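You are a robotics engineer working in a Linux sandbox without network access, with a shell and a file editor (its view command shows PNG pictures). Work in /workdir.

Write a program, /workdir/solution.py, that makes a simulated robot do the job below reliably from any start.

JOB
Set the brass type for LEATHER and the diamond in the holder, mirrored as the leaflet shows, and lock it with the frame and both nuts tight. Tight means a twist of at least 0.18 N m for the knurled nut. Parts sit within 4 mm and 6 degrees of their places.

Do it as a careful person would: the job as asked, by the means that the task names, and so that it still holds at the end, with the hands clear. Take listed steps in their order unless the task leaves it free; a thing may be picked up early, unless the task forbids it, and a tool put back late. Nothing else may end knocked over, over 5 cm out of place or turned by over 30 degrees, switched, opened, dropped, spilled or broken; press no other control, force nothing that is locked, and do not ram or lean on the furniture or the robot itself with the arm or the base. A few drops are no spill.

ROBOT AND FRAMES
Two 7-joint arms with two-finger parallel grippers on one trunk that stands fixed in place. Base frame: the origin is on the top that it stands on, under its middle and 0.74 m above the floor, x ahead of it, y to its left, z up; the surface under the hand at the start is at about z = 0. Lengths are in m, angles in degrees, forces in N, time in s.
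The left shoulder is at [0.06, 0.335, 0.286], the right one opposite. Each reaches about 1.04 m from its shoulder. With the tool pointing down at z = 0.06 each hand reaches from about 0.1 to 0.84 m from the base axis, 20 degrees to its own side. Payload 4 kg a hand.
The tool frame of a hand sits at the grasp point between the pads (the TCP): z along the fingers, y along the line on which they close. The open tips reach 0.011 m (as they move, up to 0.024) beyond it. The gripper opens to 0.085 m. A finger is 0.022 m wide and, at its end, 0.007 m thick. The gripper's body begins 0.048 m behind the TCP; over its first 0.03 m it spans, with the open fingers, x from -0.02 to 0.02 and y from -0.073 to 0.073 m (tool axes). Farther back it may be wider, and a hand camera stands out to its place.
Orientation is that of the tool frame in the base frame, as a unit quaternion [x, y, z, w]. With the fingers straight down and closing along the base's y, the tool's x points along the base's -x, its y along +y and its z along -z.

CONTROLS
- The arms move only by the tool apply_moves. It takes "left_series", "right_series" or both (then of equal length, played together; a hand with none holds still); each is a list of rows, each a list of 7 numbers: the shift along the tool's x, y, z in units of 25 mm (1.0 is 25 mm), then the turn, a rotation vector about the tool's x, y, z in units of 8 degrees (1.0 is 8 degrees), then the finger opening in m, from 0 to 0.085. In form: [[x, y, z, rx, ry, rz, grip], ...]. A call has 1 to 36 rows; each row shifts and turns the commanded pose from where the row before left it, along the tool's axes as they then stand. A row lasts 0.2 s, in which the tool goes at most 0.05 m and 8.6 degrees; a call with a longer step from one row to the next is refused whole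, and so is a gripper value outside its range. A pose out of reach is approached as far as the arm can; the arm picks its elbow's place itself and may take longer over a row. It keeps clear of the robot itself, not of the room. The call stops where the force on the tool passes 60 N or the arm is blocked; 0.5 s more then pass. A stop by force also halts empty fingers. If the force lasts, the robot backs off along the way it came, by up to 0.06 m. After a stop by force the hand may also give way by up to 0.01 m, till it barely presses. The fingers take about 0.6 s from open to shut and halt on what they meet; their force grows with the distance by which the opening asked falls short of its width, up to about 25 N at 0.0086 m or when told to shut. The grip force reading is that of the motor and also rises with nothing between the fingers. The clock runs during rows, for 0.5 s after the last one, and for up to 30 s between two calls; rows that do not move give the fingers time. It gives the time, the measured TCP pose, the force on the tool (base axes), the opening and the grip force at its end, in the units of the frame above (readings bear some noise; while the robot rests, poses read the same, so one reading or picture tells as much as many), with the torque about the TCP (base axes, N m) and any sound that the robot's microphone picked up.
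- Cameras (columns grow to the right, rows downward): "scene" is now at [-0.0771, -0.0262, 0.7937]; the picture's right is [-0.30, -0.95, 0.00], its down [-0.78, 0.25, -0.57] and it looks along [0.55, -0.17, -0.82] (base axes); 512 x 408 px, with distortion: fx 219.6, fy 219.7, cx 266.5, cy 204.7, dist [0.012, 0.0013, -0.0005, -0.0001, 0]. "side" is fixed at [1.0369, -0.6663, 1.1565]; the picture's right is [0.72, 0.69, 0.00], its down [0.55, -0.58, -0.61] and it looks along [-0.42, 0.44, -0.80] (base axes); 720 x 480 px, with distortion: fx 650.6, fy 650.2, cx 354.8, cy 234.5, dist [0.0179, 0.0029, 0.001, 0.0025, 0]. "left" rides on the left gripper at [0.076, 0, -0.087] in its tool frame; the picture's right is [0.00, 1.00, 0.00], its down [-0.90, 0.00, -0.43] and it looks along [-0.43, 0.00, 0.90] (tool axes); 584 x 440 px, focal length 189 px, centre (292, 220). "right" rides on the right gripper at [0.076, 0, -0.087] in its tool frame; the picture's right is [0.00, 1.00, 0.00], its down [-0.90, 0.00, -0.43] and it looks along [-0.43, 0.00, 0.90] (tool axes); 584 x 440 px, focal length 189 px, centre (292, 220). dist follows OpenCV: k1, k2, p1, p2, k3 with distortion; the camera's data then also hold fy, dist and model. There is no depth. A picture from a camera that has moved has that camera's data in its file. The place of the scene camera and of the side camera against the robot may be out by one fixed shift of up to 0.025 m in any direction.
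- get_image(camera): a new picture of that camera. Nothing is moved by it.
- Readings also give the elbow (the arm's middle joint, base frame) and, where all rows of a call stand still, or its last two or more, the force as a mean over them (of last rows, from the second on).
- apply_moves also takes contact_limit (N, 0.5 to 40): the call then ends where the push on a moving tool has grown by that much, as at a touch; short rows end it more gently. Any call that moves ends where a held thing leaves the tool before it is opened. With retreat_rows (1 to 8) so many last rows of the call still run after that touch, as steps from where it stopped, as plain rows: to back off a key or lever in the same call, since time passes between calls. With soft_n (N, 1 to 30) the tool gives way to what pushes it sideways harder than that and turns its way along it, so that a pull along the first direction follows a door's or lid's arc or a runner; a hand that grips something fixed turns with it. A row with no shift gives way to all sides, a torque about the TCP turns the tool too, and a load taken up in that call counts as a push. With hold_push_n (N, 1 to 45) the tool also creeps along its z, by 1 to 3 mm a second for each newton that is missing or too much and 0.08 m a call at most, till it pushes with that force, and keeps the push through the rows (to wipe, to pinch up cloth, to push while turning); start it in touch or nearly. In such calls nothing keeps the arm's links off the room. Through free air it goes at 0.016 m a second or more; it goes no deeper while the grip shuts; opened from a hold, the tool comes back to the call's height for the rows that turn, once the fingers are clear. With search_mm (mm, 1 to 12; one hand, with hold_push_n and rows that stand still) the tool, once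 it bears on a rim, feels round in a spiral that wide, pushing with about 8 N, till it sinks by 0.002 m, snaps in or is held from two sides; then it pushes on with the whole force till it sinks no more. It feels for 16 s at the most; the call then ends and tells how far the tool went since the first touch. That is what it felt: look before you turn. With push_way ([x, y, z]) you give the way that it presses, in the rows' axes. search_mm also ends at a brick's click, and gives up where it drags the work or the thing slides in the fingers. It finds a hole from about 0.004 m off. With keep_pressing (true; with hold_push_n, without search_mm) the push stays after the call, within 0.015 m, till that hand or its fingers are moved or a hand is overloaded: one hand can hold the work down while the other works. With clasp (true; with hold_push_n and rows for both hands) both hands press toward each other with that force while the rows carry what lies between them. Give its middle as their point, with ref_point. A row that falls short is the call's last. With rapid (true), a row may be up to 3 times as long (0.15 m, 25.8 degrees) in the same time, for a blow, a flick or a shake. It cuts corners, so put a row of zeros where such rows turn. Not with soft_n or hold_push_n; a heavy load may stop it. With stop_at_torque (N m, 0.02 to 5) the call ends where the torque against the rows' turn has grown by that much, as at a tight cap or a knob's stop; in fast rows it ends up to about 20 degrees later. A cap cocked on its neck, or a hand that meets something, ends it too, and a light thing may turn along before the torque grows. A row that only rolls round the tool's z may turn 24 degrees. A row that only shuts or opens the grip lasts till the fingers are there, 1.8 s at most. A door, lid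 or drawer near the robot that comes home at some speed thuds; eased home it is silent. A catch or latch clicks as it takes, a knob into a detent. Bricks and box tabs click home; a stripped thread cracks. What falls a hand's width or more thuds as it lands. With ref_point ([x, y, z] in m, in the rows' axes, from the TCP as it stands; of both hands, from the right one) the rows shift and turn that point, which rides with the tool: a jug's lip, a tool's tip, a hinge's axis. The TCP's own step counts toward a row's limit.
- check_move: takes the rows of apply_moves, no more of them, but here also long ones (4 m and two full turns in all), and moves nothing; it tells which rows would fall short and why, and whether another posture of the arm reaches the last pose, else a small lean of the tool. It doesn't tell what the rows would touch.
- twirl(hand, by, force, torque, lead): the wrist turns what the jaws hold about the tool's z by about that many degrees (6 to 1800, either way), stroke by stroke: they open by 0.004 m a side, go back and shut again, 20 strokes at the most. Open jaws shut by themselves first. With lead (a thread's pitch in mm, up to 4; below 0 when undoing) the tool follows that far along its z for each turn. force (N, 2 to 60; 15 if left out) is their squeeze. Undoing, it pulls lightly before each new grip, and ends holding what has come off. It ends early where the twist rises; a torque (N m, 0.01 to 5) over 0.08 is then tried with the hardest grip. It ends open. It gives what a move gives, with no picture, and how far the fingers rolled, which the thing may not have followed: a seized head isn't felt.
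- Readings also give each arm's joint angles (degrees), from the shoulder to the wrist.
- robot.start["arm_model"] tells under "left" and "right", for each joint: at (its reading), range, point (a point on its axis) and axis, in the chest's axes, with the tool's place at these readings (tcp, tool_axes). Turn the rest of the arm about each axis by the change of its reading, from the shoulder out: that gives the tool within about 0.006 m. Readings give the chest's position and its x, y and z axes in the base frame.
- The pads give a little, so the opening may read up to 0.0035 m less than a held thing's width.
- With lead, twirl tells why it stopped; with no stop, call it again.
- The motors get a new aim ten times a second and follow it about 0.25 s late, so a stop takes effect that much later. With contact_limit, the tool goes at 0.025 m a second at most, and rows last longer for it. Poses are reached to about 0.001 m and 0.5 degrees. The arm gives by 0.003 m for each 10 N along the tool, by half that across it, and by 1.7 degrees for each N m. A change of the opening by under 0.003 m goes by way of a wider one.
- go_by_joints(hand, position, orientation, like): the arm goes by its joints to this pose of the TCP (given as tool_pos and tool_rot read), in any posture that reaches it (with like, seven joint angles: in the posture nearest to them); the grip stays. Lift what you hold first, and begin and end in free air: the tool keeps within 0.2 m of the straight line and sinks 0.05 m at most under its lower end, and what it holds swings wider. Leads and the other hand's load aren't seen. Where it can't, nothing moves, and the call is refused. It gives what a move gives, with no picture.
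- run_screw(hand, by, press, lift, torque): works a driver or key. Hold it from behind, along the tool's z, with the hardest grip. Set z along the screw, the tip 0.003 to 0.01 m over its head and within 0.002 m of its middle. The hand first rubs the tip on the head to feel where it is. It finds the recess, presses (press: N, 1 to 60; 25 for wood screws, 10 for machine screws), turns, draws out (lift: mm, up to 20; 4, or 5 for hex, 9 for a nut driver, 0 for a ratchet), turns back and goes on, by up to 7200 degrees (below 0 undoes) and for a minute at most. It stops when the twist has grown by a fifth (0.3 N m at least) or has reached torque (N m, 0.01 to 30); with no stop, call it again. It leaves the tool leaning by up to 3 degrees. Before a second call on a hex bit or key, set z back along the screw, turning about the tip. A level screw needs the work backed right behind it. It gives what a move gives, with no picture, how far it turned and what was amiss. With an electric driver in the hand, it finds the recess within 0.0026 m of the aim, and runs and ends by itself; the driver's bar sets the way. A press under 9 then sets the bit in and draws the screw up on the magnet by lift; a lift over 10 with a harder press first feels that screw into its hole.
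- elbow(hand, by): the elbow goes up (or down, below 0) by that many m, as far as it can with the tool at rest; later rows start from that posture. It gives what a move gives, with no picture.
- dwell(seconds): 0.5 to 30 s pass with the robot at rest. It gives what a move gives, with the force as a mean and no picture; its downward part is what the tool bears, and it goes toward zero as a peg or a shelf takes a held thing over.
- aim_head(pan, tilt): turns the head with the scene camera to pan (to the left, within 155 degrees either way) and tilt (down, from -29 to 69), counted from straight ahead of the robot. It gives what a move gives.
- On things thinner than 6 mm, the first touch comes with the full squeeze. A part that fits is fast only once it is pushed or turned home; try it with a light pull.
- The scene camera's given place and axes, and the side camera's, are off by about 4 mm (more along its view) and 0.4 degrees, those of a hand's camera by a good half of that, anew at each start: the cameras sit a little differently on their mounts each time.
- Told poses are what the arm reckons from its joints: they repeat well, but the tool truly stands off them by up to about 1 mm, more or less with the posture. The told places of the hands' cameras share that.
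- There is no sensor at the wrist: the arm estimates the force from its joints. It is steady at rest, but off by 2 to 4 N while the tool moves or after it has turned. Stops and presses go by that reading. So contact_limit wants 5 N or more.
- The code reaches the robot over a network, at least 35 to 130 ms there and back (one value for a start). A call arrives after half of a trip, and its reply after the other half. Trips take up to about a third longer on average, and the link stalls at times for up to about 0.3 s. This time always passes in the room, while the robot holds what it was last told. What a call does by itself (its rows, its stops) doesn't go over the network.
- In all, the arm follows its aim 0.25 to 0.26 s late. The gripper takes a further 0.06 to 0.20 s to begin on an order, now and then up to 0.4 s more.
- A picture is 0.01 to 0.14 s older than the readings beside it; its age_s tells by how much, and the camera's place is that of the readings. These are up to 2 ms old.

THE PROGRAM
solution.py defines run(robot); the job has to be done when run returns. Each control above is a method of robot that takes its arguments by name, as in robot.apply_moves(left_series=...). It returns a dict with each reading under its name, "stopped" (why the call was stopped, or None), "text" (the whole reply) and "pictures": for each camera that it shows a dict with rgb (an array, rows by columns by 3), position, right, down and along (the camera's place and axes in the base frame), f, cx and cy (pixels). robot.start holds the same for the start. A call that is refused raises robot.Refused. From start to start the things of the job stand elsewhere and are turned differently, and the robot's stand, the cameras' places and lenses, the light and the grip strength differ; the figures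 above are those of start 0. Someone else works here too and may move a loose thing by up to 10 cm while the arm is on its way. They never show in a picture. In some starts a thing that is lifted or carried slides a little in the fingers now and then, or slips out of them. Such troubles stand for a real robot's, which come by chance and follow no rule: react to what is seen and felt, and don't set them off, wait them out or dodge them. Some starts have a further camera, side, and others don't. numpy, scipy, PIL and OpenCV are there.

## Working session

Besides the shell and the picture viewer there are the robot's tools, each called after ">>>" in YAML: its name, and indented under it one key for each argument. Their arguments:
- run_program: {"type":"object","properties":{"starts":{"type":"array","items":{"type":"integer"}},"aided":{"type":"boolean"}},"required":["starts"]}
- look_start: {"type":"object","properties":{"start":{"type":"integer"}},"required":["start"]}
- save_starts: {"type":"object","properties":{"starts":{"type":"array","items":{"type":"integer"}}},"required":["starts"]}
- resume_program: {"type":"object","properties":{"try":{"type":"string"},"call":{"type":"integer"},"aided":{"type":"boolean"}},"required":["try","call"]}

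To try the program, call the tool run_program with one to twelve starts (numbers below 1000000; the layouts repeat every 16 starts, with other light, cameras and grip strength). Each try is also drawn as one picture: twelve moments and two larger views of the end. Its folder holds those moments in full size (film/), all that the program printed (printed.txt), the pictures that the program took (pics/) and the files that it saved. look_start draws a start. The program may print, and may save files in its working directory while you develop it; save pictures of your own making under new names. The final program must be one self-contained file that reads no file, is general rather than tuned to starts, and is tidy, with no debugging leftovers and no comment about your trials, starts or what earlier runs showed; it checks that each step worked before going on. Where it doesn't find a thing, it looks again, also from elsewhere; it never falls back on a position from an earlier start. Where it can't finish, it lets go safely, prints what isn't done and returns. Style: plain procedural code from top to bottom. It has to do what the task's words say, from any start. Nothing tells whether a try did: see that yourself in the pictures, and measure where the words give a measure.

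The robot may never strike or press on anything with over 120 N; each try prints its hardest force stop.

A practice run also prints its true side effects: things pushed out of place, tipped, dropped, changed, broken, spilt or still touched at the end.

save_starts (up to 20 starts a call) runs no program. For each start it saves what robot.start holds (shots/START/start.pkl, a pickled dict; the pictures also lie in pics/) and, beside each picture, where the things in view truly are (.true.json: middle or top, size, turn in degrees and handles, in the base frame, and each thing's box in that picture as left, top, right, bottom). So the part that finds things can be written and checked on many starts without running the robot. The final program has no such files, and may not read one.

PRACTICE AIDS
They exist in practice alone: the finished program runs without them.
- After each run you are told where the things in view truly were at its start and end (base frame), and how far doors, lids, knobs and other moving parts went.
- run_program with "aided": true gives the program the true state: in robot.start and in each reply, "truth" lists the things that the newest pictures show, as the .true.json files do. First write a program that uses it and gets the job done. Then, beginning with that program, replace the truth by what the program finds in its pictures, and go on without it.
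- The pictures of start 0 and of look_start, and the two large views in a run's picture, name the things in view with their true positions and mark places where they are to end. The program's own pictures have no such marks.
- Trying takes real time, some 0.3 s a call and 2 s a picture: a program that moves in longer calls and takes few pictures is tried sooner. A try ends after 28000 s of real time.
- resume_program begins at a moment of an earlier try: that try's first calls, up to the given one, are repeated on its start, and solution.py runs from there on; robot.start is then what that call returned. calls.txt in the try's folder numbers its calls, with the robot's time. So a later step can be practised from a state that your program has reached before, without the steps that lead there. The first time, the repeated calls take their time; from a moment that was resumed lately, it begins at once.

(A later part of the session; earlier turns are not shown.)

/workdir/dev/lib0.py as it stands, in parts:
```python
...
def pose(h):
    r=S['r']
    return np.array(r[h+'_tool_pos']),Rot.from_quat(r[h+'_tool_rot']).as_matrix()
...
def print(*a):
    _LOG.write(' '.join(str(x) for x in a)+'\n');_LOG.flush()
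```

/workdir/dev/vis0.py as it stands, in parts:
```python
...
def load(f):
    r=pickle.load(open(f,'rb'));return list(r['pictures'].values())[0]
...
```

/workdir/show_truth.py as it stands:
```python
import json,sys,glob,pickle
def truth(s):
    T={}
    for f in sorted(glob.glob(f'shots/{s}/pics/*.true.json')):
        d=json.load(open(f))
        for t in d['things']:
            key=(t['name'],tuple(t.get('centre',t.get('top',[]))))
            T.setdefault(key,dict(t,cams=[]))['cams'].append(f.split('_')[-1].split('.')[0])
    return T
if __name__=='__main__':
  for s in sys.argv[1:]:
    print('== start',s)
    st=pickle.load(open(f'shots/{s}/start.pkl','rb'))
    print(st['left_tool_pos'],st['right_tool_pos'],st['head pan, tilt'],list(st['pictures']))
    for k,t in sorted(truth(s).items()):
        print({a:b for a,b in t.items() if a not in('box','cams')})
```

View /tmp/m0.png

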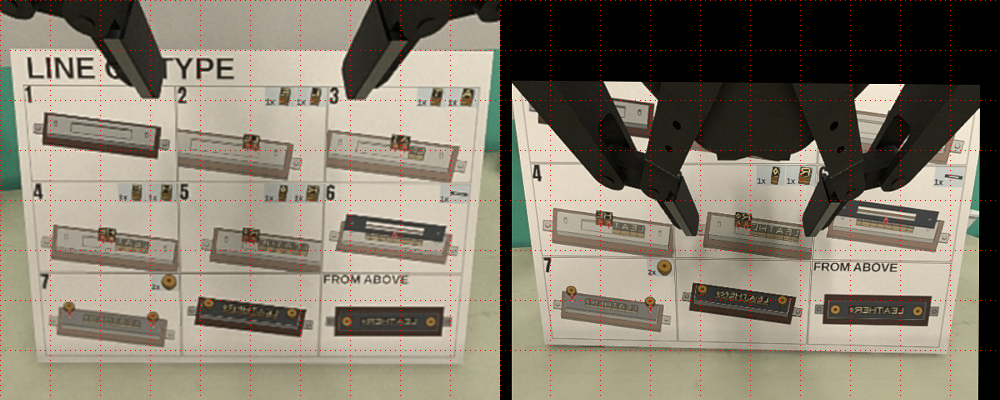

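```bash
cd /workdir; mkdir -p src
cat > src/10_head.py <<'E'
"""Set a mirrored line of brass type in its holder and lock it with the frame and two nuts.

Lengths are in metres and angles in degrees. A pose is a pair (position, rotation matrix).
"""
import itertools

import cv2
import numpy as np
from scipy.optimize import least_squares
from scipy.spatial.transform import Rotation

cv2.setNumThreads(1)

X, Y, Z = np.eye(3)
HANDS = ("left", "right")


# ---------------------------------------------------------------- geometry

def turn(axis, degrees):
    """Rotation matrices about one axis, for one angle or for an array of angles."""
    angle = np.radians(np.asarray(degrees, float))[..., None, None]
    cross = np.cross(np.eye(3), axis)
    return np.eye(3) + np.sin(angle) * cross + (1 - np.cos(angle)) * (cross @ cross)


def unit(vector):
    return vector / (np.linalg.norm(vector, axis=-1, keepdims=True) + 1e-12)


def place(pose, points):
    """Points given in the frame of a pose, in the frame that the pose is given in."""
    return np.asarray(points, float) @ pose[1].T + pose[0]


def local(pose, points):
    return (np.asarray(points, float) - pose[0]) @ pose[1]


def compose(outer, inner):
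    return place(outer, inner[0]), outer[1] @ inner[1]


def inverse(pose):
    return -pose[0] @ pose[1], pose[1].T


def shifted(pose, shift):
    return pose[0] + shift, pose[1]


def flat_pose(x, y, z, yaw):
    return np.array([x, y, z], float), turn(Z, yaw)


def angle_between(first, second):
    return np.degrees(Rotation.from_matrix(first.T @ second).magnitude())


def corners(xs, ys, zs):
    return np.array(list(itertools.product(xs, ys, zs)), float)
E
cat > src/30_pictures.py <<'E'


# ---------------------------------------------------------------- pictures

def project(view, points):
    """Pixel places (column, row) of points; those behind the camera land far outside."""
    seen = local(view["pose"], points)
    depth = np.maximum(seen[..., 2], 1e-3)
    x, y = seen[..., 0] / depth, seen[..., 1] / depth
    bend = 1 + view["bend"] * np.minimum(x * x + y * y, 9)
    pixels = np.stack([x, y], -1) * (view["f"] * bend)[..., None] + view["centre"]
    return np.where(seen[..., 2:] > 1e-3, np.clip(pixels, -9000, 9000), -9000)


def on_plane(view, pixel, height):
    """The point at a given height that a hand camera's pixel looks at."""
    ray = view["pose"][1] @ np.append((np.asarray(pixel) - view["centre"]) / view["f"], 1)
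    return view["pose"][0] + ray * (height - view["pose"][0][2]) / min(ray[2], -1e-3)


def sample(image, pixels, outside=0):
    pixels = pixels.astype(np.float32)
    return cv2.remap(image, pixels[..., 0], pixels[..., 1], cv2.INTER_LINEAR, borderValue=outside)


def hull_mask(view, clouds, grow):
    """The pixels that some of the convex point clouds cover, widened by grow pixels."""
    mask = np.zeros(view["rgb"].shape[:2], np.uint8)
    for cloud in clouds:
        pixels = project(view, cloud)
        if pixels.min() > -9000:
            cv2.fillConvexPoly(mask, cv2.convexHull(np.round(pixels).astype(np.int32)), 1)
    return cv2.dilate(mask, np.ones((2 * grow + 1, 2 * grow + 1), np.uint8)) > 0


def log_colours(rgb):
    """Redness, blueness and brightness, as logarithms."""
    level = np.log(np.asarray(rgb, np.float32) + 8)
    return np.stack([level[..., 0] - level[..., 1], level[..., 2] - level[..., 1], level[..., 1]], -1)


def make_view(picture, camera_error=np.zeros(6)):
    """A picture with its camera's pose, corrected by a shift and a turn in the camera's axes."""
    axes = Rotation.from_matrix(np.array([picture["right"], picture["down"], picture["along"]]).T)
    told = np.array(picture["position"], float), axes.as_matrix()
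    return {"rgb": picture["rgb"].astype(np.float32), "told": told, "pose": corrected(told, camera_error),
            "f": picture["f"], "centre": np.array([picture["cx"], picture["cy"]]) - 0.5,
            "bend": picture.get("dist", [0])[0], "free": np.ones(picture["rgb"].shape[:2], bool)}


def corrected(pose, change):
    return compose(pose, (change[:3], Rotation.from_rotvec(change[3:]).as_matrix()))


def table_colour(view, known=None):
    """The log colour of the pale green table top in a view, near a known one if that is given."""
    colours = log_colours(view["rgb"][::3, ::3][view["free"][::3, ::3]])
    green = -(colours[:, 0] + colours[:, 1]) / 2
    if known is None:
        likely = (green > 0.065) & (green < 0.2) & (np.abs(colours[:, 0]) < 0.13) & (colours[:, 2] > 4.5)
    else:
        likely = (np.abs(colours - known) < [0.04, 0.05, 0.7]).all(1)
    if likely.sum() < 500:
        return known if known is not None else log_colours([172, 170, 138])
    return np.median(colours[likely], 0)


def ramp(value, zero, one):
    return np.clip((value - zero) / (one - zero), 0, 1).astype(np.float32)


def materials(view):
    """For each material, how much each pixel looks like it (0 to 1)."""
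    red, blue, bright = np.moveaxis(log_colours(cv2.GaussianBlur(view["rgb"], (0, 0), 0.7)) - view["table"], -1, 0)
    plain = ramp(np.abs(red), 0.10, 0.05) * ramp(bright, -0.9, -0.6)
    return {"table": plain * ramp(np.abs(blue), 0.08, 0.04),
            "pale": plain * ramp(blue, 0.04, 0.08),
            "dark": ramp(bright, -0.3, -0.75),
            "brown": ramp(bright, -0.3, -0.7) * ramp(red, 0.04, 0.12) * ramp(blue, -0.1, 0.0),
            "slate": ramp(bright, -0.15, -0.5) * ramp(blue - red, 0.0, 0.12),
            "wood": ramp(red, 0.08, 0.15) * ramp(blue, -0.03, -0.1) * ramp(blue, -0.5, -0.38),
            "brass": ramp(blue, -0.36, -0.52) * ramp(red, -0.1, 0.0)}


def top_view(views, material, height, cells):
    """The mean look of a material over a level grid, and how many views show each cell."""
    total, count = 0, 0
    for view in views:
        if "materials" not in view:
            view["materials"] = materials(view)
        pixels = project(view, cells + height * Z)
        shown = sample(view["free"].astype(np.float32), pixels)
        total, count = total + shown * sample(view["materials"][material], pixels), count + shown
    return total / np.maximum(count, 1e-3), count


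def level_grid(centre, half, step):
    ticks = np.arange(-round(half / step), round(half / step) + 1) * step
    return np.stack(np.meshgrid(centre[0] + ticks, centre[1] + ticks, [0.0]), -1)[:, :, 0]


def match_pattern(views, pattern, centre, half, step, yaws):
    """The best (score, x, y, yaw) for a pattern of level patches of materials near a centre.

    Each layer of the pattern is (material, height, rectangles); a rectangle is (x0, x1, y0, y1).
    """
    reach = max(np.abs(rectangles).max() for _, _, rectangles in pattern) * 1.15
    cells, window = level_grid(centre, half + reach, step), level_grid((0, 0), reach, step)
    rim = len(window) // 2
    layers = []
    for material, height, rectangles in pattern:
        look, count = top_view(views, material, height, cells)
        layers.append((np.where(count > 0.5, look, 0.3).astype(np.float32), rectangles))
    best = (-1.0, 0.0, 0.0, 0.0)
    for yaw in yaws:
        x, y, _ = np.moveaxis(window @ turn(Z, yaw), -1, 0)
        score = 1
        for look, rectangles in layers:
            kernel = sum(ramp(np.minimum(np.minimum(x - x0, x1 - x), np.minimum(y - y0, y1 - y)), -step / 2, step / 2)
                         for x0, x1, y0, y1 in rectangles)
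            score = score * (cv2.matchTemplate(look, kernel / kernel.sum(), cv2.TM_CCORR) + 0.05)
        row, column = np.unravel_index(score.argmax(), score.shape)
        best = max(best, (float(score.max()) ** (1 / len(layers)), *cells[row + rim, column + rim, :2], yaw))
    return best
E
cat > src/20_model.py <<'E'


# ---------------------------------------------------------------- the things of the job

# Patterns by which the larger things are found: layers of (material, height, rectangles).
HOLDER_PATTERN = [
    ("pale", 0.031, [(-0.128, 0.128, -0.021, 0.021)]),
    ("brown", 0.010, [(-0.135, 0.135, 0.028, 0.039), (-0.135, 0.135, -0.039, -0.028)]),
    ("table", 0.0, [(-0.14, 0.14, 0.046, 0.07), (-0.14, 0.14, -0.07, -0.046)]),
    ("table", 0.0, [(0.147, 0.165, 0.018, 0.04), (0.147, 0.165, -0.04, -0.018),
                    (-0.165, -0.147, 0.018, 0.04), (-0.165, -0.147, -0.04, -0.018)])]
LEAFLET_PATTERN = [
    ("table", 0.0, [(-0.21, 0.21, -0.03, -0.004)]),
    ("pale", 0.010, [(-0.205, 0.205, 0.001, 0.010)]),
    ("dark", 0.040, [(0.085, 0.18, 0.015, 0.026), (-0.047, 0.047, 0.017, 0.028)]),
    ("pale", 0.075, [(-0.18, 0.19, 0.035, 0.042)])]
FRAME_PATTERN = [
    ("slate", 0.026, [(-0.12, -0.08, -0.02, 0.02), (0.08, 0.12, -0.02, 0.02)]),
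    ("slate", 0.026, [(-0.08, 0.08, 0.012, 0.021), (-0.08, 0.08, -0.021, -0.012)])]
E
cat > src/25_hand.py <<'E'


# ---------------------------------------------------------------- the hand

def tip_reach(opening):
    """How far the fingertips stand beyond the TCP; they swing forward as they shut."""
    return 0.011 + np.sqrt(0.057 ** 2 - (opening / 2 - 0.005) ** 2) - np.sqrt(0.057 ** 2 - 0.0375 ** 2)


def hand_hulls(opening):
    """Convex point clouds, in the tool frame, that cover the fingers and their links."""
    tip, inner = tip_reach(opening), opening / 2
    pad = corners((-0.011, 0.011), (inner, inner + 0.007), [tip])
    root = corners((-0.012, 0.012), (inner, inner + 0.015), [tip - 0.037])
    knee = corners((-0.019, 0.019), (inner - 0.002, inner + 0.030), [tip - 0.047])
    body = corners((-0.02, 0.02), (0.0, 0.058 + 0.18 * opening), (-0.05, -0.075))
    half = [np.vstack([pad, root]), np.vstack([root, knee]), np.vstack([knee, body])]
    return half + [cloud * [1, -1, 1] for cloud in half]
E
cat > dev/env.py <<'E'
import sys,glob,pickle,os,time
sys.path.insert(0,'/workdir');sys.path.insert(0,'/workdir/dev')
from PIL import Image
for _f in sorted(glob.glob('/workdir/src/*.py')): exec(compile(open(_f).read(),_f,'exec'))
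np.set_printoptions(precision=3,suppress=True,linewidth=170)
def pic(f):
    r=pickle.load(open(f,'rb'));return list(r['pictures'].values())[0]
def start_views(s):
    st=pickle.load(open(f'/workdir/shots/{s}/start.pkl','rb'));V={}
    for k,p in st['pictures'].items():
        v=make_view(p)
        if k in HANDS:
            tool=np.array(st[k+'_tool_pos']),Rotation.from_quat(st[k+'_tool_rot']).as_matrix()
            v['free']=~hull_mask(v,[place(tool,c) for c in hand_hulls(0.085)],7)
        v['table']=table_colour(v,table_colour(v));V[k]=v
    return st,V
def save(im,f='/tmp/m0.png'): Image.fromarray(np.clip(im,0,255).astype(np.uint8)).save(f)
def grid(ims,n):
    ims=list(ims)+[np.zeros_like(ims[0])]*(-len(ims)%n)
    return np.vstack([np.hstack(ims[i:i+n]) for i in range(0,len(ims),n)])
E
cat > dev/t_room.py <<'E'
from env import *
from show_truth import truth
for s in range(32):
    st,V=start_views(s);T={k[0]:v for k,v in truth(s).items()}
    views=[V[k] for k in('scene','left','right')];t=time.time()
    h=match_pattern(views,HOLDER_PATTERN,(0.45,0),0.5,0.006,range(0,180,6))
    l=match_pattern(views,LEAFLET_PATTERN,h[1:3],0.45,0.006,[h[3]+a+b for a in(0,180) for b in range(-20,21,4)])
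    L=T['leaflet'];Lp=flat_pose(*L['centre'][:2],0,L['yaw']);e=local(Lp,[l[1],l[2],0])+[0,0.0965,0]
    hp=flat_pose(h[1],h[2],0,h[3]+(180 if abs((l[3]-h[3]+180)%360-180)>90 else 0))
    cells=level_grid(h[1:3],1.0,0.01);look,cnt=top_view([V['scene']],'table',0,cells)
    n,lab,stats,_=cv2.connectedComponentsWithStats(cv2.morphologyEx((look>0.5).astype(np.uint8),cv2.MORPH_OPEN,np.ones((4,4))))
    P=local(hp,cells[lab==1+stats[1:,4].argmax()])
    print(s,np.array(h),round(l[0],2),'leaf err',(e[:2]*1000).round(),(l[3]-L['yaw']+180)%360-180,'in holder',local(hp,[l[1],l[2],0])[:2],'table',P.min(0)[:2],P.max(0)[:2],round(time.time()-t,1))
E
cd dev; python3 t_room.py 2>&1 | tail -40
```

```text
Traceback (most recent call last):
  File "/workdir/dev/t_room.py", line 8, in <module>
    L=T['leaflet'];Lp=flat_pose(*L['centre'][:2],0,L['yaw']);e=local(Lp,[l[1],l[2],0])+[0,0.0965,0]
      ~^^^^^^^^^^^
KeyError: 'leaflet'
```

```bash
cd /workdir; sed -i "s#glob.glob(f'shots#glob.glob(f'/workdir/shots#" show_truth.py; cd dev; python3 t_room.py 2>&1 | tail -40
```

```text
0 [ 0.856  0.51  -0.042  0.   ] 0.97 leaf err [6. 0.] -1.0 in holder [0.102 0.21 ] table [-0.69 -0.37] [0.71 0.48] 0.2
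1 [ 0.87   0.498 -0.042  0.   ] 1.0 leaf err [3. 3.] 2.0 in holder [-0.018  0.264] table [-0.6  -0.39] [0.69 0.21] 0.2
2 [ 0.899  0.504 -0.036  0.   ] 0.93 leaf err [5. 7.] 2.0 in holder [-0.006  0.258] table [-0.69 -0.37] [0.69 0.48] 0.3
3 [ 0.84   0.498 -0.042  0.   ] 1.0 leaf err [-3.  1.] -1.0 in holder [-0.072  0.27 ] table [-0.68 -0.36] [0.68 0.48] 0.2
4 [ 0.857  0.498 -0.036  0.   ] 0.97 leaf err [-4.  5.] 0.0 in holder [0.06  0.252] table [-0.65 -0.36] [0.69 0.2 ] 0.2
5 [ 0.822  0.498 -0.036  0.   ] 0.99 leaf err [0. 6.] 0.0 in holder [-0.006  0.27 ] table [-0.64 -0.25] [0.71 0.48] 0.2
6 [  0.839   0.396  -0.246 132.   ] 0.99 leaf err [11.  0.] -2.0 in holder [0.06  0.228] table [-0.699 -0.38 ] [0.7   0.503] 0.2
7 [ 0.842  0.498 -0.042  0.   ] 0.93 leaf err [-3.  4.] -1.0 in holder [0.078 0.222] table [-0.69 -0.39] [0.71 0.48] 0.2
8 [  0.802   0.39   -0.246 138.   ] 0.99 leaf err [-2. -1.] 0.0 in holder [-0.108  0.21 ] table [-0.692 -0.386] [0.705 0.512] 0.2
9 [ 0.83   0.504 -0.042  0.   ] 0.94 leaf err [-2.  4.] 2.0 in holder [-0.024  0.204] table [-0.65 -0.37] [0.68 0.28] 0.2
10 [ 0.818  0.396  0.246 48.   ] 0.97 leaf err [ 9. -1.] 1.0 in holder [-0.099  0.209] table [-0.686 -0.389] [0.686 0.488] 0.2
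11 [ 0.902  0.498 -0.042  0.   ] 0.89 leaf err [7. 8.] 1.0 in holder [0.084 0.27 ] table [-0.68 -0.37] [0.41 0.49] 0.3
12 [ 0.874  0.498 -0.036  0.   ] 0.93 leaf err [1. 3.] 2.0 in holder [0.09 0.21] table [-0.69 -0.37] [0.67 0.48] 0.2
13 [ 0.875  0.504 -0.036  0.   ] 0.94 leaf err [-3.  7.] -2.0 in holder [-0.024  0.252] table [-0.69 -0.37] [0.72 0.49] 0.2
14 [ 0.848  0.51  -0.036  0.   ] 0.95 leaf err [11.  9.] 2.0 in holder [-0.06  0.24] table [-0.69 -0.2 ] [0.71 0.46] 0.2
15 [  0.801   0.396  -0.246 138.   ] 0.93 leaf err [5. 3.] 0.0 in holder [0.016 0.233] table [-0.694 -0.374] [0.704 0.509] 0.2
16 [ 0.901  0.504 -0.042  0.   ] 0.92 leaf err [-0. -0.] -1.0 in holder [0.102 0.21 ] table [-0.68 -0.36] [0.69 0.48] 0.2
17 [ 0.793  0.498 -0.03   0.   ] 0.96 leaf err [3. 9.] 2.0 in holder [-0.018  0.258] table [-0.58 -0.4 ] [0.7  0.19] 0.2
18 [ 0.897  0.498 -0.042  0.   ] 0.93 leaf err [-1.  1.] 2.0 in holder [-0.006  0.258] table [-0.69 -0.09] [0.69 0.49] 0.2
19 [ 0.828  0.504 -0.048  0.   ] 0.9 leaf err [3. 2.] -1.0 in holder [-0.072  0.276] table [-0.68 -0.36] [0.68 0.48] 0.2
20 [ 0.812  0.498 -0.036  0.   ] 0.97 leaf err [-4.  5.] 0.0 in holder [0.06  0.252] table [-0.68 -0.35] [0.7  0.24] 0.2
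21 [ 0.798  0.498 -0.048  0.   ] 0.95 leaf err [ 0. -0.] 0.0 in holder [-0.006  0.276] table [-0.68 -0.37] [0.7  0.48] 0.2
22 [  0.898   0.39   -0.24  138.   ] 1.01 leaf err [-6. -1.] 0.0 in holder [0.075 0.221] table [-0.691 -0.335] [0.69  0.516] 0.2
23 [ 0.918  0.504 -0.042  0.   ] 0.96 leaf err [-3.  4.] -1.0 in holder [0.072 0.222] table [-0.65 -0.37] [0.7  0.48] 0.2
24 [  0.851   0.39   -0.24  138.   ] 1.02 leaf err [-2. -1.] 0.0 in holder [-0.104  0.205] table [-0.692 -0.361] [0.69  0.521] 0.2
25 [ 0.819  0.498 -0.042  0.   ] 0.92 leaf err [4. 3.] 2.0 in holder [-0.012  0.204] table [-0.68 -0.36] [0.68 0.48] 0.2
26 [ 0.843  0.39   0.246 48.   ] 0.99 leaf err [ 5. -5.] 1.0 in holder [-0.108  0.21 ] table [-0.71  -0.392] [0.691 0.496] 0.2
27 [ 0.822  0.504 -0.036  0.   ] 0.76 leaf err [7. 8.] 1.0 in holder [0.078 0.264] table [-0.69 -0.4 ] [0.42 0.49] 0.2
28 [ 0.808  0.51  -0.048  0.   ] 0.92 leaf err [7. 2.] -2.0 in holder [0.084 0.222] table [-0.69 -0.38] [0.72 0.48] 0.2
29 [ 0.799  0.504 -0.048  0.   ] 0.94 leaf err [-3.  1.] -2.0 in holder [-0.024  0.258] table [-0.69 -0.41] [0.7  0.49] 0.2
30 [ 0.786  0.504 -0.042  0.   ] 0.84 leaf err [-2.  4.] -2.0 in holder [-0.066  0.24 ] table [-0.69 -0.4 ] [0.71 0.48] 0.2
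31 [  0.794   0.396  -0.246 138.   ] 0.99 leaf err [5. 3.] 0.0 in holder [0.016 0.233] table [-0.699 -0.384] [0.705 0.516] 0.2
```

```bash
cd /workdir
python3 - <<'E'
import sys;sys.path.insert(0,'dev')
from env import *
M=[]
for s in range(32):
    st,V=start_views(s)
    for k in HANDS:
        tool=np.array(st[k+'_tool_pos']),Rotation.from_quat(st[k+'_tool_rot']).as_matrix()
        m=compose(inverse(tool),V[k]['told']);M.append(np.r_[m[0]*1000,np.degrees(Rotation.from_matrix(m[1]@np.array([[0,-1,0],[1,0,0],[0,0,1.]]).T).as_rotvec()),V[k]['f']])
M=np.array(M);print(M[::2].mean(0),M[1::2].mean(0),M.std(0))
ims=[]
for w in(60,44,30,20,0):
    v=make_view(pic(f'runs/007_start0/w{w}.pkl'),np.array([2.16e-3,.75e-3,-1.54e-3,0,.004,.001]))
    mount=(M[:,:3].mean(0)/1000,turn(Y,M[:,4].mean())@turn(Z,90));tool=compose(v['told'],inverse(mount))
    im=cv2.resize(np.clip(v['rgb']**0.7*5,0,255),None,fx=2,fy=2)
    for c in hand_hulls(w/1000): cv2.polylines(im,[cv2.convexHull(np.round(project(v,place(tool,c))*2+.5).astype(np.int32))],True,(255,0,0))
    ims.append(im[430:830,330:830])
save(grid(ims,3))
E
```

```text
[ 75.522   0.102 -86.416  -0.02  -25.494   0.001 189.4  ] [ 75.784   0.1   -87.186  -0.016 -25.483  -0.012 189.4  ] [0.749 0.758 0.421 0.062 0.062 0.06  0.   ]
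```

View /tmp/m0.png

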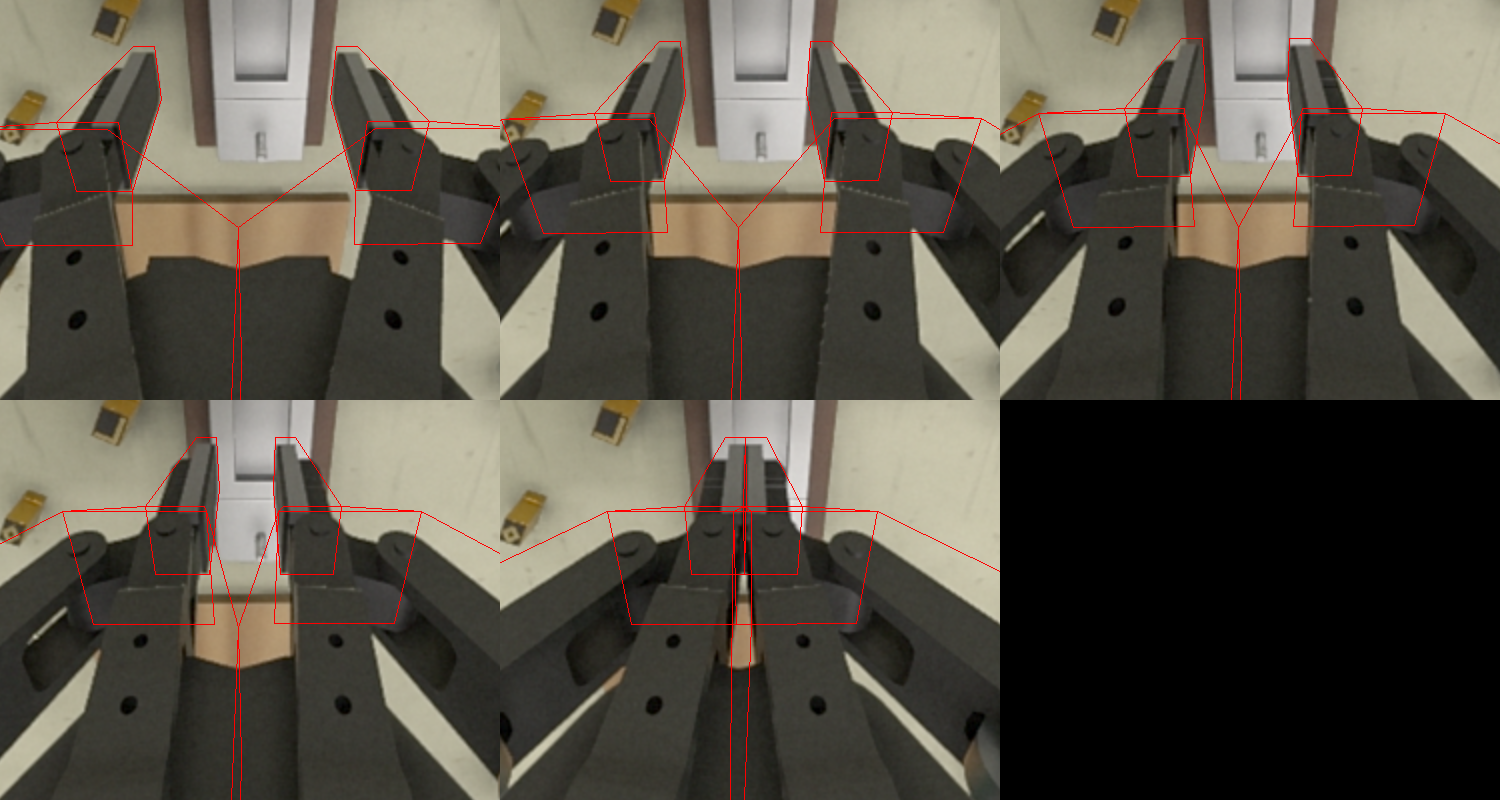

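```bash
cd /workdir; python3 - <<'E'
import sys;sys.path.insert(0,'dev')
from env import *
import re
for d in('007_start0','007_start13'):
  L=[l for l in open(f'runs/{d}/log.txt') if l.startswith('c ')]
  for k,(yaw,p) in enumerate([(90,[0.5,0.03,0.1]),(135,[0.46,0.0,0.1]),(180,[0.47,-0.035,0.1]),(180,[0.5,-0.035,0.16]),(225,[0.47,-0.07,0.1]),(270,[0.5,-0.1,0.1]),(315,[0.53,-0.07,0.1])]):
    a=[np.array(x.split(),float) for x in re.findall(r'\[([^\],]*)\]',L[k])]
    tool=(np.array(p)+a[0]/1000,Rotation.from_rotvec(np.radians(a[1])).as_matrix()@turn(Z,yaw)@np.diag([-1,1,-1.]))
    m=compose(inverse(tool),make_view(pic(f'runs/{d}/d{k}.pkl'))['told'])
    print(m[0]*1000,np.degrees(Rotation.from_matrix(m[1]@turn(Z,-90)).as_rotvec()))
  st,V=start_views(int(d.split('start')[1]));k='right'
  tool=np.array(st[k+'_tool_pos']),Rotation.from_quat(st[k+'_tool_rot']).as_matrix();print('start',compose(inverse(tool),V[k]['told'])[0]*1000)
E
```

```text
[ 75.337  -0.243 -87.215] [ -0.112 -25.431   0.078]
[ 75.537  -0.337 -87.241] [ -0.011 -25.564   0.002]
[ 75.9    -0.433 -87.001] [ -0.022 -25.625  -0.025]
[ 75.733  -0.433 -87.147] [ -0.025 -25.504  -0.007]
[ 76.316   0.134 -87.338] [  0.093 -25.537   0.069]
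[ 76.089   0.332 -87.176] [  0.163 -25.566  -0.071]
[ 75.878   0.53  -86.982] [  0.082 -25.427   0.027]
start [ 75.501   0.423 -87.199]
[ 76.057   0.2   -87.213] [  0.08  -25.467  -0.1  ]
[ 75.976   0.053 -86.863] [  0.04  -25.415  -0.041]
[ 75.851   0.111 -87.105] [  0.011 -25.435  -0.086]
[ 75.098   0.601 -87.   ] [  0.084 -25.391   0.004]
[ 75.608  -0.007 -87.04 ] [ -0.011 -25.481  -0.041]
[ 75.457  -0.1   -87.111] [ -0.032 -25.415  -0.036]
[ 75.802  -0.229 -87.1  ] [ -0.062 -25.477  -0.06 ]
start [ 76.5  -0.2 -87.2]
```

```bash
cd /workdir; ls; ls src dev runs
```

```text
compact.py
dev
pics
runs
shots
show_truth.py
solution.py
src
start0
dev:
col.py
e1.py
e2.py
e3.py
e4.py
env.py
kin0.py
lib0.py
meas_holder.py
mont.py
t_room.py
vis0.py

runs:
002_start10
003_start0
004_start0
005_start0
006_start0
006_start13
006_start14
006_start3
007_start0
007_start13

src:
10_head.py
20_model.py
25_hand.py
30_pictures.py
```

```bash
cd /workdir; for f in src/*.py; do echo "### $f"; cat $f; done
```

```text
### src/10_head.py
"""Set a mirrored line of brass type in its holder and lock it with the frame and two nuts.

Lengths are in metres and angles in degrees. A pose is a pair (position, rotation matrix).
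"""
import itertools

import cv2
import numpy as np
from scipy.optimize import least_squares
from scipy.spatial.transform import Rotation

cv2.setNumThreads(1)

X, Y, Z = np.eye(3)
HANDS = ("left", "right")


# ---------------------------------------------------------------- geometry

def turn(axis, degrees):
    """Rotation matrices about one axis, for one angle or for an array of angles."""
    angle = np.radians(np.asarray(degrees, float))[..., None, None]
    cross = np.cross(np.eye(3), axis)
    return np.eye(3) + np.sin(angle) * cross + (1 - np.cos(angle)) * (cross @ cross)


def unit(vector):
    return vector / (np.linalg.norm(vector, axis=-1, keepdims=True) + 1e-12)


def place(pose, points):
    """Points given in the frame of a pose, in the frame that the pose is given in."""
    return np.asarray(points, float) @ pose[1].T + pose[0]


def local(pose, points):
    return (np.asarray(points, float) - pose[0]) @ pose[1]


def compose(outer, inner):
    return place(outer, inner[0]), outer[1] @ inner[1]


def inverse(pose):
    return -pose[0] @ pose[1], pose[1].T


def shifted(pose, shift):
    return pose[0] + shift, pose[1]


def flat_pose(x, y, z, yaw):
    return np.array([x, y, z], float), turn(Z, yaw)


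def angle_between(first, second):
    return np.degrees(Rotation.from_matrix(first.T @ second).magnitude())


def corners(xs, ys, zs):
    return np.array(list(itertools.product(xs, ys, zs)), float)
### src/20_model.py


# ---------------------------------------------------------------- the things of the job

# Patterns by which the larger things are found: layers of (material, height, rectangles).
HOLDER_PATTERN = [
    ("pale", 0.031, [(-0.128, 0.128, -0.021, 0.021)]),
    ("brown", 0.010, [(-0.135, 0.135, 0.028, 0.039), (-0.135, 0.135, -0.039, -0.028)]),
    ("table", 0.0, [(-0.14, 0.14, 0.046, 0.07), (-0.14, 0.14, -0.07, -0.046)]),
    ("table", 0.0, [(0.147, 0.165, 0.018, 0.04), (0.147, 0.165, -0.04, -0.018),
                    (-0.165, -0.147, 0.018, 0.04), (-0.165, -0.147, -0.04, -0.018)])]
LEAFLET_PATTERN = [
    ("table", 0.0, [(-0.21, 0.21, -0.03, -0.004)]),
    ("pale", 0.010, [(-0.205, 0.205, 0.001, 0.010)]),
    ("dark", 0.040, [(0.085, 0.18, 0.015, 0.026), (-0.047, 0.047, 0.017, 0.028)]),
    ("pale", 0.075, [(-0.18, 0.19, 0.035, 0.042)])]
FRAME_PATTERN = [
    ("slate", 0.026, [(-0.12, -0.08, -0.02, 0.02), (0.08, 0.12, -0.02, 0.02)]),
    ("slate", 0.026, [(-0.08, 0.08, 0.012, 0.021), (-0.08, 0.08, -0.021, -0.012)])]
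### src/25_hand.py


# ---------------------------------------------------------------- the hand

def tip_reach(opening):
    """How far the fingertips stand beyond the TCP; they swing forward as they shut."""
    return 0.011 + np.sqrt(0.057 ** 2 - (opening / 2 - 0.005) ** 2) - np.sqrt(0.057 ** 2 - 0.0375 ** 2)


def hand_hulls(opening):
    """Convex point clouds, in the tool frame, that cover the fingers and their links."""
    tip, inner = tip_reach(opening), opening / 2
    pad = corners((-0.011, 0.011), (inner, inner + 0.007), [tip])
    root = corners((-0.012, 0.012), (inner, inner + 0.015), [tip - 0.037])
    knee = corners((-0.019, 0.019), (inner - 0.002, inner + 0.030), [tip - 0.047])
    body = corners((-0.02, 0.02), (0.0, 0.058 + 0.18 * opening), (-0.05, -0.075))
    half = [np.vstack([pad, root]), np.vstack([root, knee]), np.vstack([knee, body])]
    return half + [cloud * [1, -1, 1] for cloud in half]
### src/30_pictures.py


# ---------------------------------------------------------------- pictures

def project(view, points):
    """Pixel places (column, row) of points; those behind the camera land far outside."""
    seen = local(view["pose"], points)
    depth = np.maximum(seen[..., 2], 1e-3)
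    x, y = seen[..., 0] / depth, seen[..., 1] / depth
    bend = 1 + view["bend"] * np.minimum(x * x + y * y, 9)
    pixels = np.stack([x, y], -1) * (view["f"] * bend)[..., None] + view["centre"]
    return np.where(seen[..., 2:] > 1e-3, np.clip(pixels, -9000, 9000), -9000)


def on_plane(view, pixel, height):
    """The point at a given height that a hand camera's pixel looks at."""
    ray = view["pose"][1] @ np.append((np.asarray(pixel) - view["centre"]) / view["f"], 1)
    return view["pose"][0] + ray * (height - view["pose"][0][2]) / min(ray[2], -1e-3)


def sample(image, pixels, outside=0):
    pixels = pixels.astype(np.float32)
    return cv2.remap(image, pixels[..., 0], pixels[..., 1], cv2.INTER_LINEAR, borderValue=outside)


def hull_mask(view, clouds, grow):
    """The pixels that some of the convex point clouds cover, widened by grow pixels."""
    mask = np.zeros(view["rgb"].shape[:2], np.uint8)
    for cloud in clouds:
        pixels = project(view, cloud)
        if pixels.min() > -9000:
            cv2.fillConvexPoly(mask, cv2.convexHull(np.round(pixels).astype(np.int32)), 1)
    return cv2.dilate(mask, np.ones((2 * grow + 1, 2 * grow + 1), np.uint8)) > 0


def log_colours(rgb):
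    """Redness, blueness and brightness, as logarithms."""
    level = np.log(np.asarray(rgb, np.float32) + 8)
    return np.stack([level[..., 0] - level[..., 1], level[..., 2] - level[..., 1], level[..., 1]], -1)


def make_view(picture, camera_error=np.zeros(6)):
    """A picture with its camera's pose, corrected by a shift and a turn in the camera's axes."""
    axes = Rotation.from_matrix(np.array([picture["right"], picture["down"], picture["along"]]).T)
    told = np.array(picture["position"], float), axes.as_matrix()
    return {"rgb": picture["rgb"].astype(np.float32), "told": told, "pose": corrected(told, camera_error),
            "f": picture["f"], "centre": np.array([picture["cx"], picture["cy"]]) - 0.5,
            "bend": picture.get("dist", [0])[0], "free": np.ones(picture["rgb"].shape[:2], bool)}


def corrected(pose, change):
    return compose(pose, (change[:3], Rotation.from_rotvec(change[3:]).as_matrix()))


def table_colour(view, known=None):
    """The log colour of the pale green table top in a view, near a known one if that is given."""
    colours = log_colours(view["rgb"][::3, ::3][view["free"][::3, ::3]])
    green = -(colours[:, 0] + colours[:, 1]) / 2
    if known is None:
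        likely = (green > 0.065) & (green < 0.2) & (np.abs(colours[:, 0]) < 0.13) & (colours[:, 2] > 4.5)
    else:
        likely = (np.abs(colours - known) < [0.04, 0.05, 0.7]).all(1)
    if likely.sum() < 500:
        return known if known is not None else log_colours([172, 170, 138])
    return np.median(colours[likely], 0)


def ramp(value, zero, one):
    return np.clip((value - zero) / (one - zero), 0, 1).astype(np.float32)


def materials(view):
    """For each material, how much each pixel looks like it (0 to 1)."""
    red, blue, bright = np.moveaxis(log_colours(cv2.GaussianBlur(view["rgb"], (0, 0), 0.7)) - view["table"], -1, 0)
    plain = ramp(np.abs(red), 0.10, 0.05) * ramp(bright, -0.9, -0.6)
    return {"table": plain * ramp(np.abs(blue), 0.08, 0.04),
            "pale": plain * ramp(blue, 0.04, 0.08),
            "dark": ramp(bright, -0.3, -0.75),
            "brown": ramp(bright, -0.3, -0.7) * ramp(red, 0.04, 0.12) * ramp(blue, -0.1, 0.0),
            "slate": ramp(bright, -0.15, -0.5) * ramp(blue - red, 0.0, 0.12),
            "wood": ramp(red, 0.08, 0.15) * ramp(blue, -0.03, -0.1) * ramp(blue, -0.5, -0.38),
            "brass": ramp(blue, -0.36, -0.52) * ramp(red, -0.1, 0.0)}


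def top_view(views, material, height, cells):
    """The mean look of a material over a level grid, and how many views show each cell."""
    total, count = 0, 0
    for view in views:
        if "materials" not in view:
            view["materials"] = materials(view)
        pixels = project(view, cells + height * Z)
        shown = sample(view["free"].astype(np.float32), pixels)
        total, count = total + shown * sample(view["materials"][material], pixels), count + shown
    return total / np.maximum(count, 1e-3), count


def level_grid(centre, half, step):
    ticks = np.arange(-round(half / step), round(half / step) + 1) * step
    return np.stack(np.meshgrid(centre[0] + ticks, centre[1] + ticks, [0.0]), -1)[:, :, 0]


def match_pattern(views, pattern, centre, half, step, yaws):
    """The best (score, x, y, yaw) for a pattern of level patches of materials near a centre.

    Each layer of the pattern is (material, height, rectangles); a rectangle is (x0, x1, y0, y1).
    """
    reach = max(np.abs(rectangles).max() for _, _, rectangles in pattern) * 1.15
    cells, window = level_grid(centre, half + reach, step), level_grid((0, 0), reach, step)
    rim = len(window) // 2
    layers = []
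    for material, height, rectangles in pattern:
        look, count = top_view(views, material, height, cells)
        layers.append((np.where(count > 0.5, look, 0.3).astype(np.float32), rectangles))
    best = (-1.0, 0.0, 0.0, 0.0)
    for yaw in yaws:
        x, y, _ = np.moveaxis(window @ turn(Z, yaw), -1, 0)
        score = 1
        for look, rectangles in layers:
            kernel = sum(ramp(np.minimum(np.minimum(x - x0, x1 - x), np.minimum(y - y0, y1 - y)), -step / 2, step / 2)
                         for x0, x1, y0, y1 in rectangles)
            score = score * (cv2.matchTemplate(look, kernel / kernel.sum(), cv2.TM_CCORR) + 0.05)
        row, column = np.unravel_index(score.argmax(), score.shape)
        best = max(best, (float(score.max()) ** (1 / len(layers)), *cells[row + rim, column + rim, :2], yaw))
    return best
```

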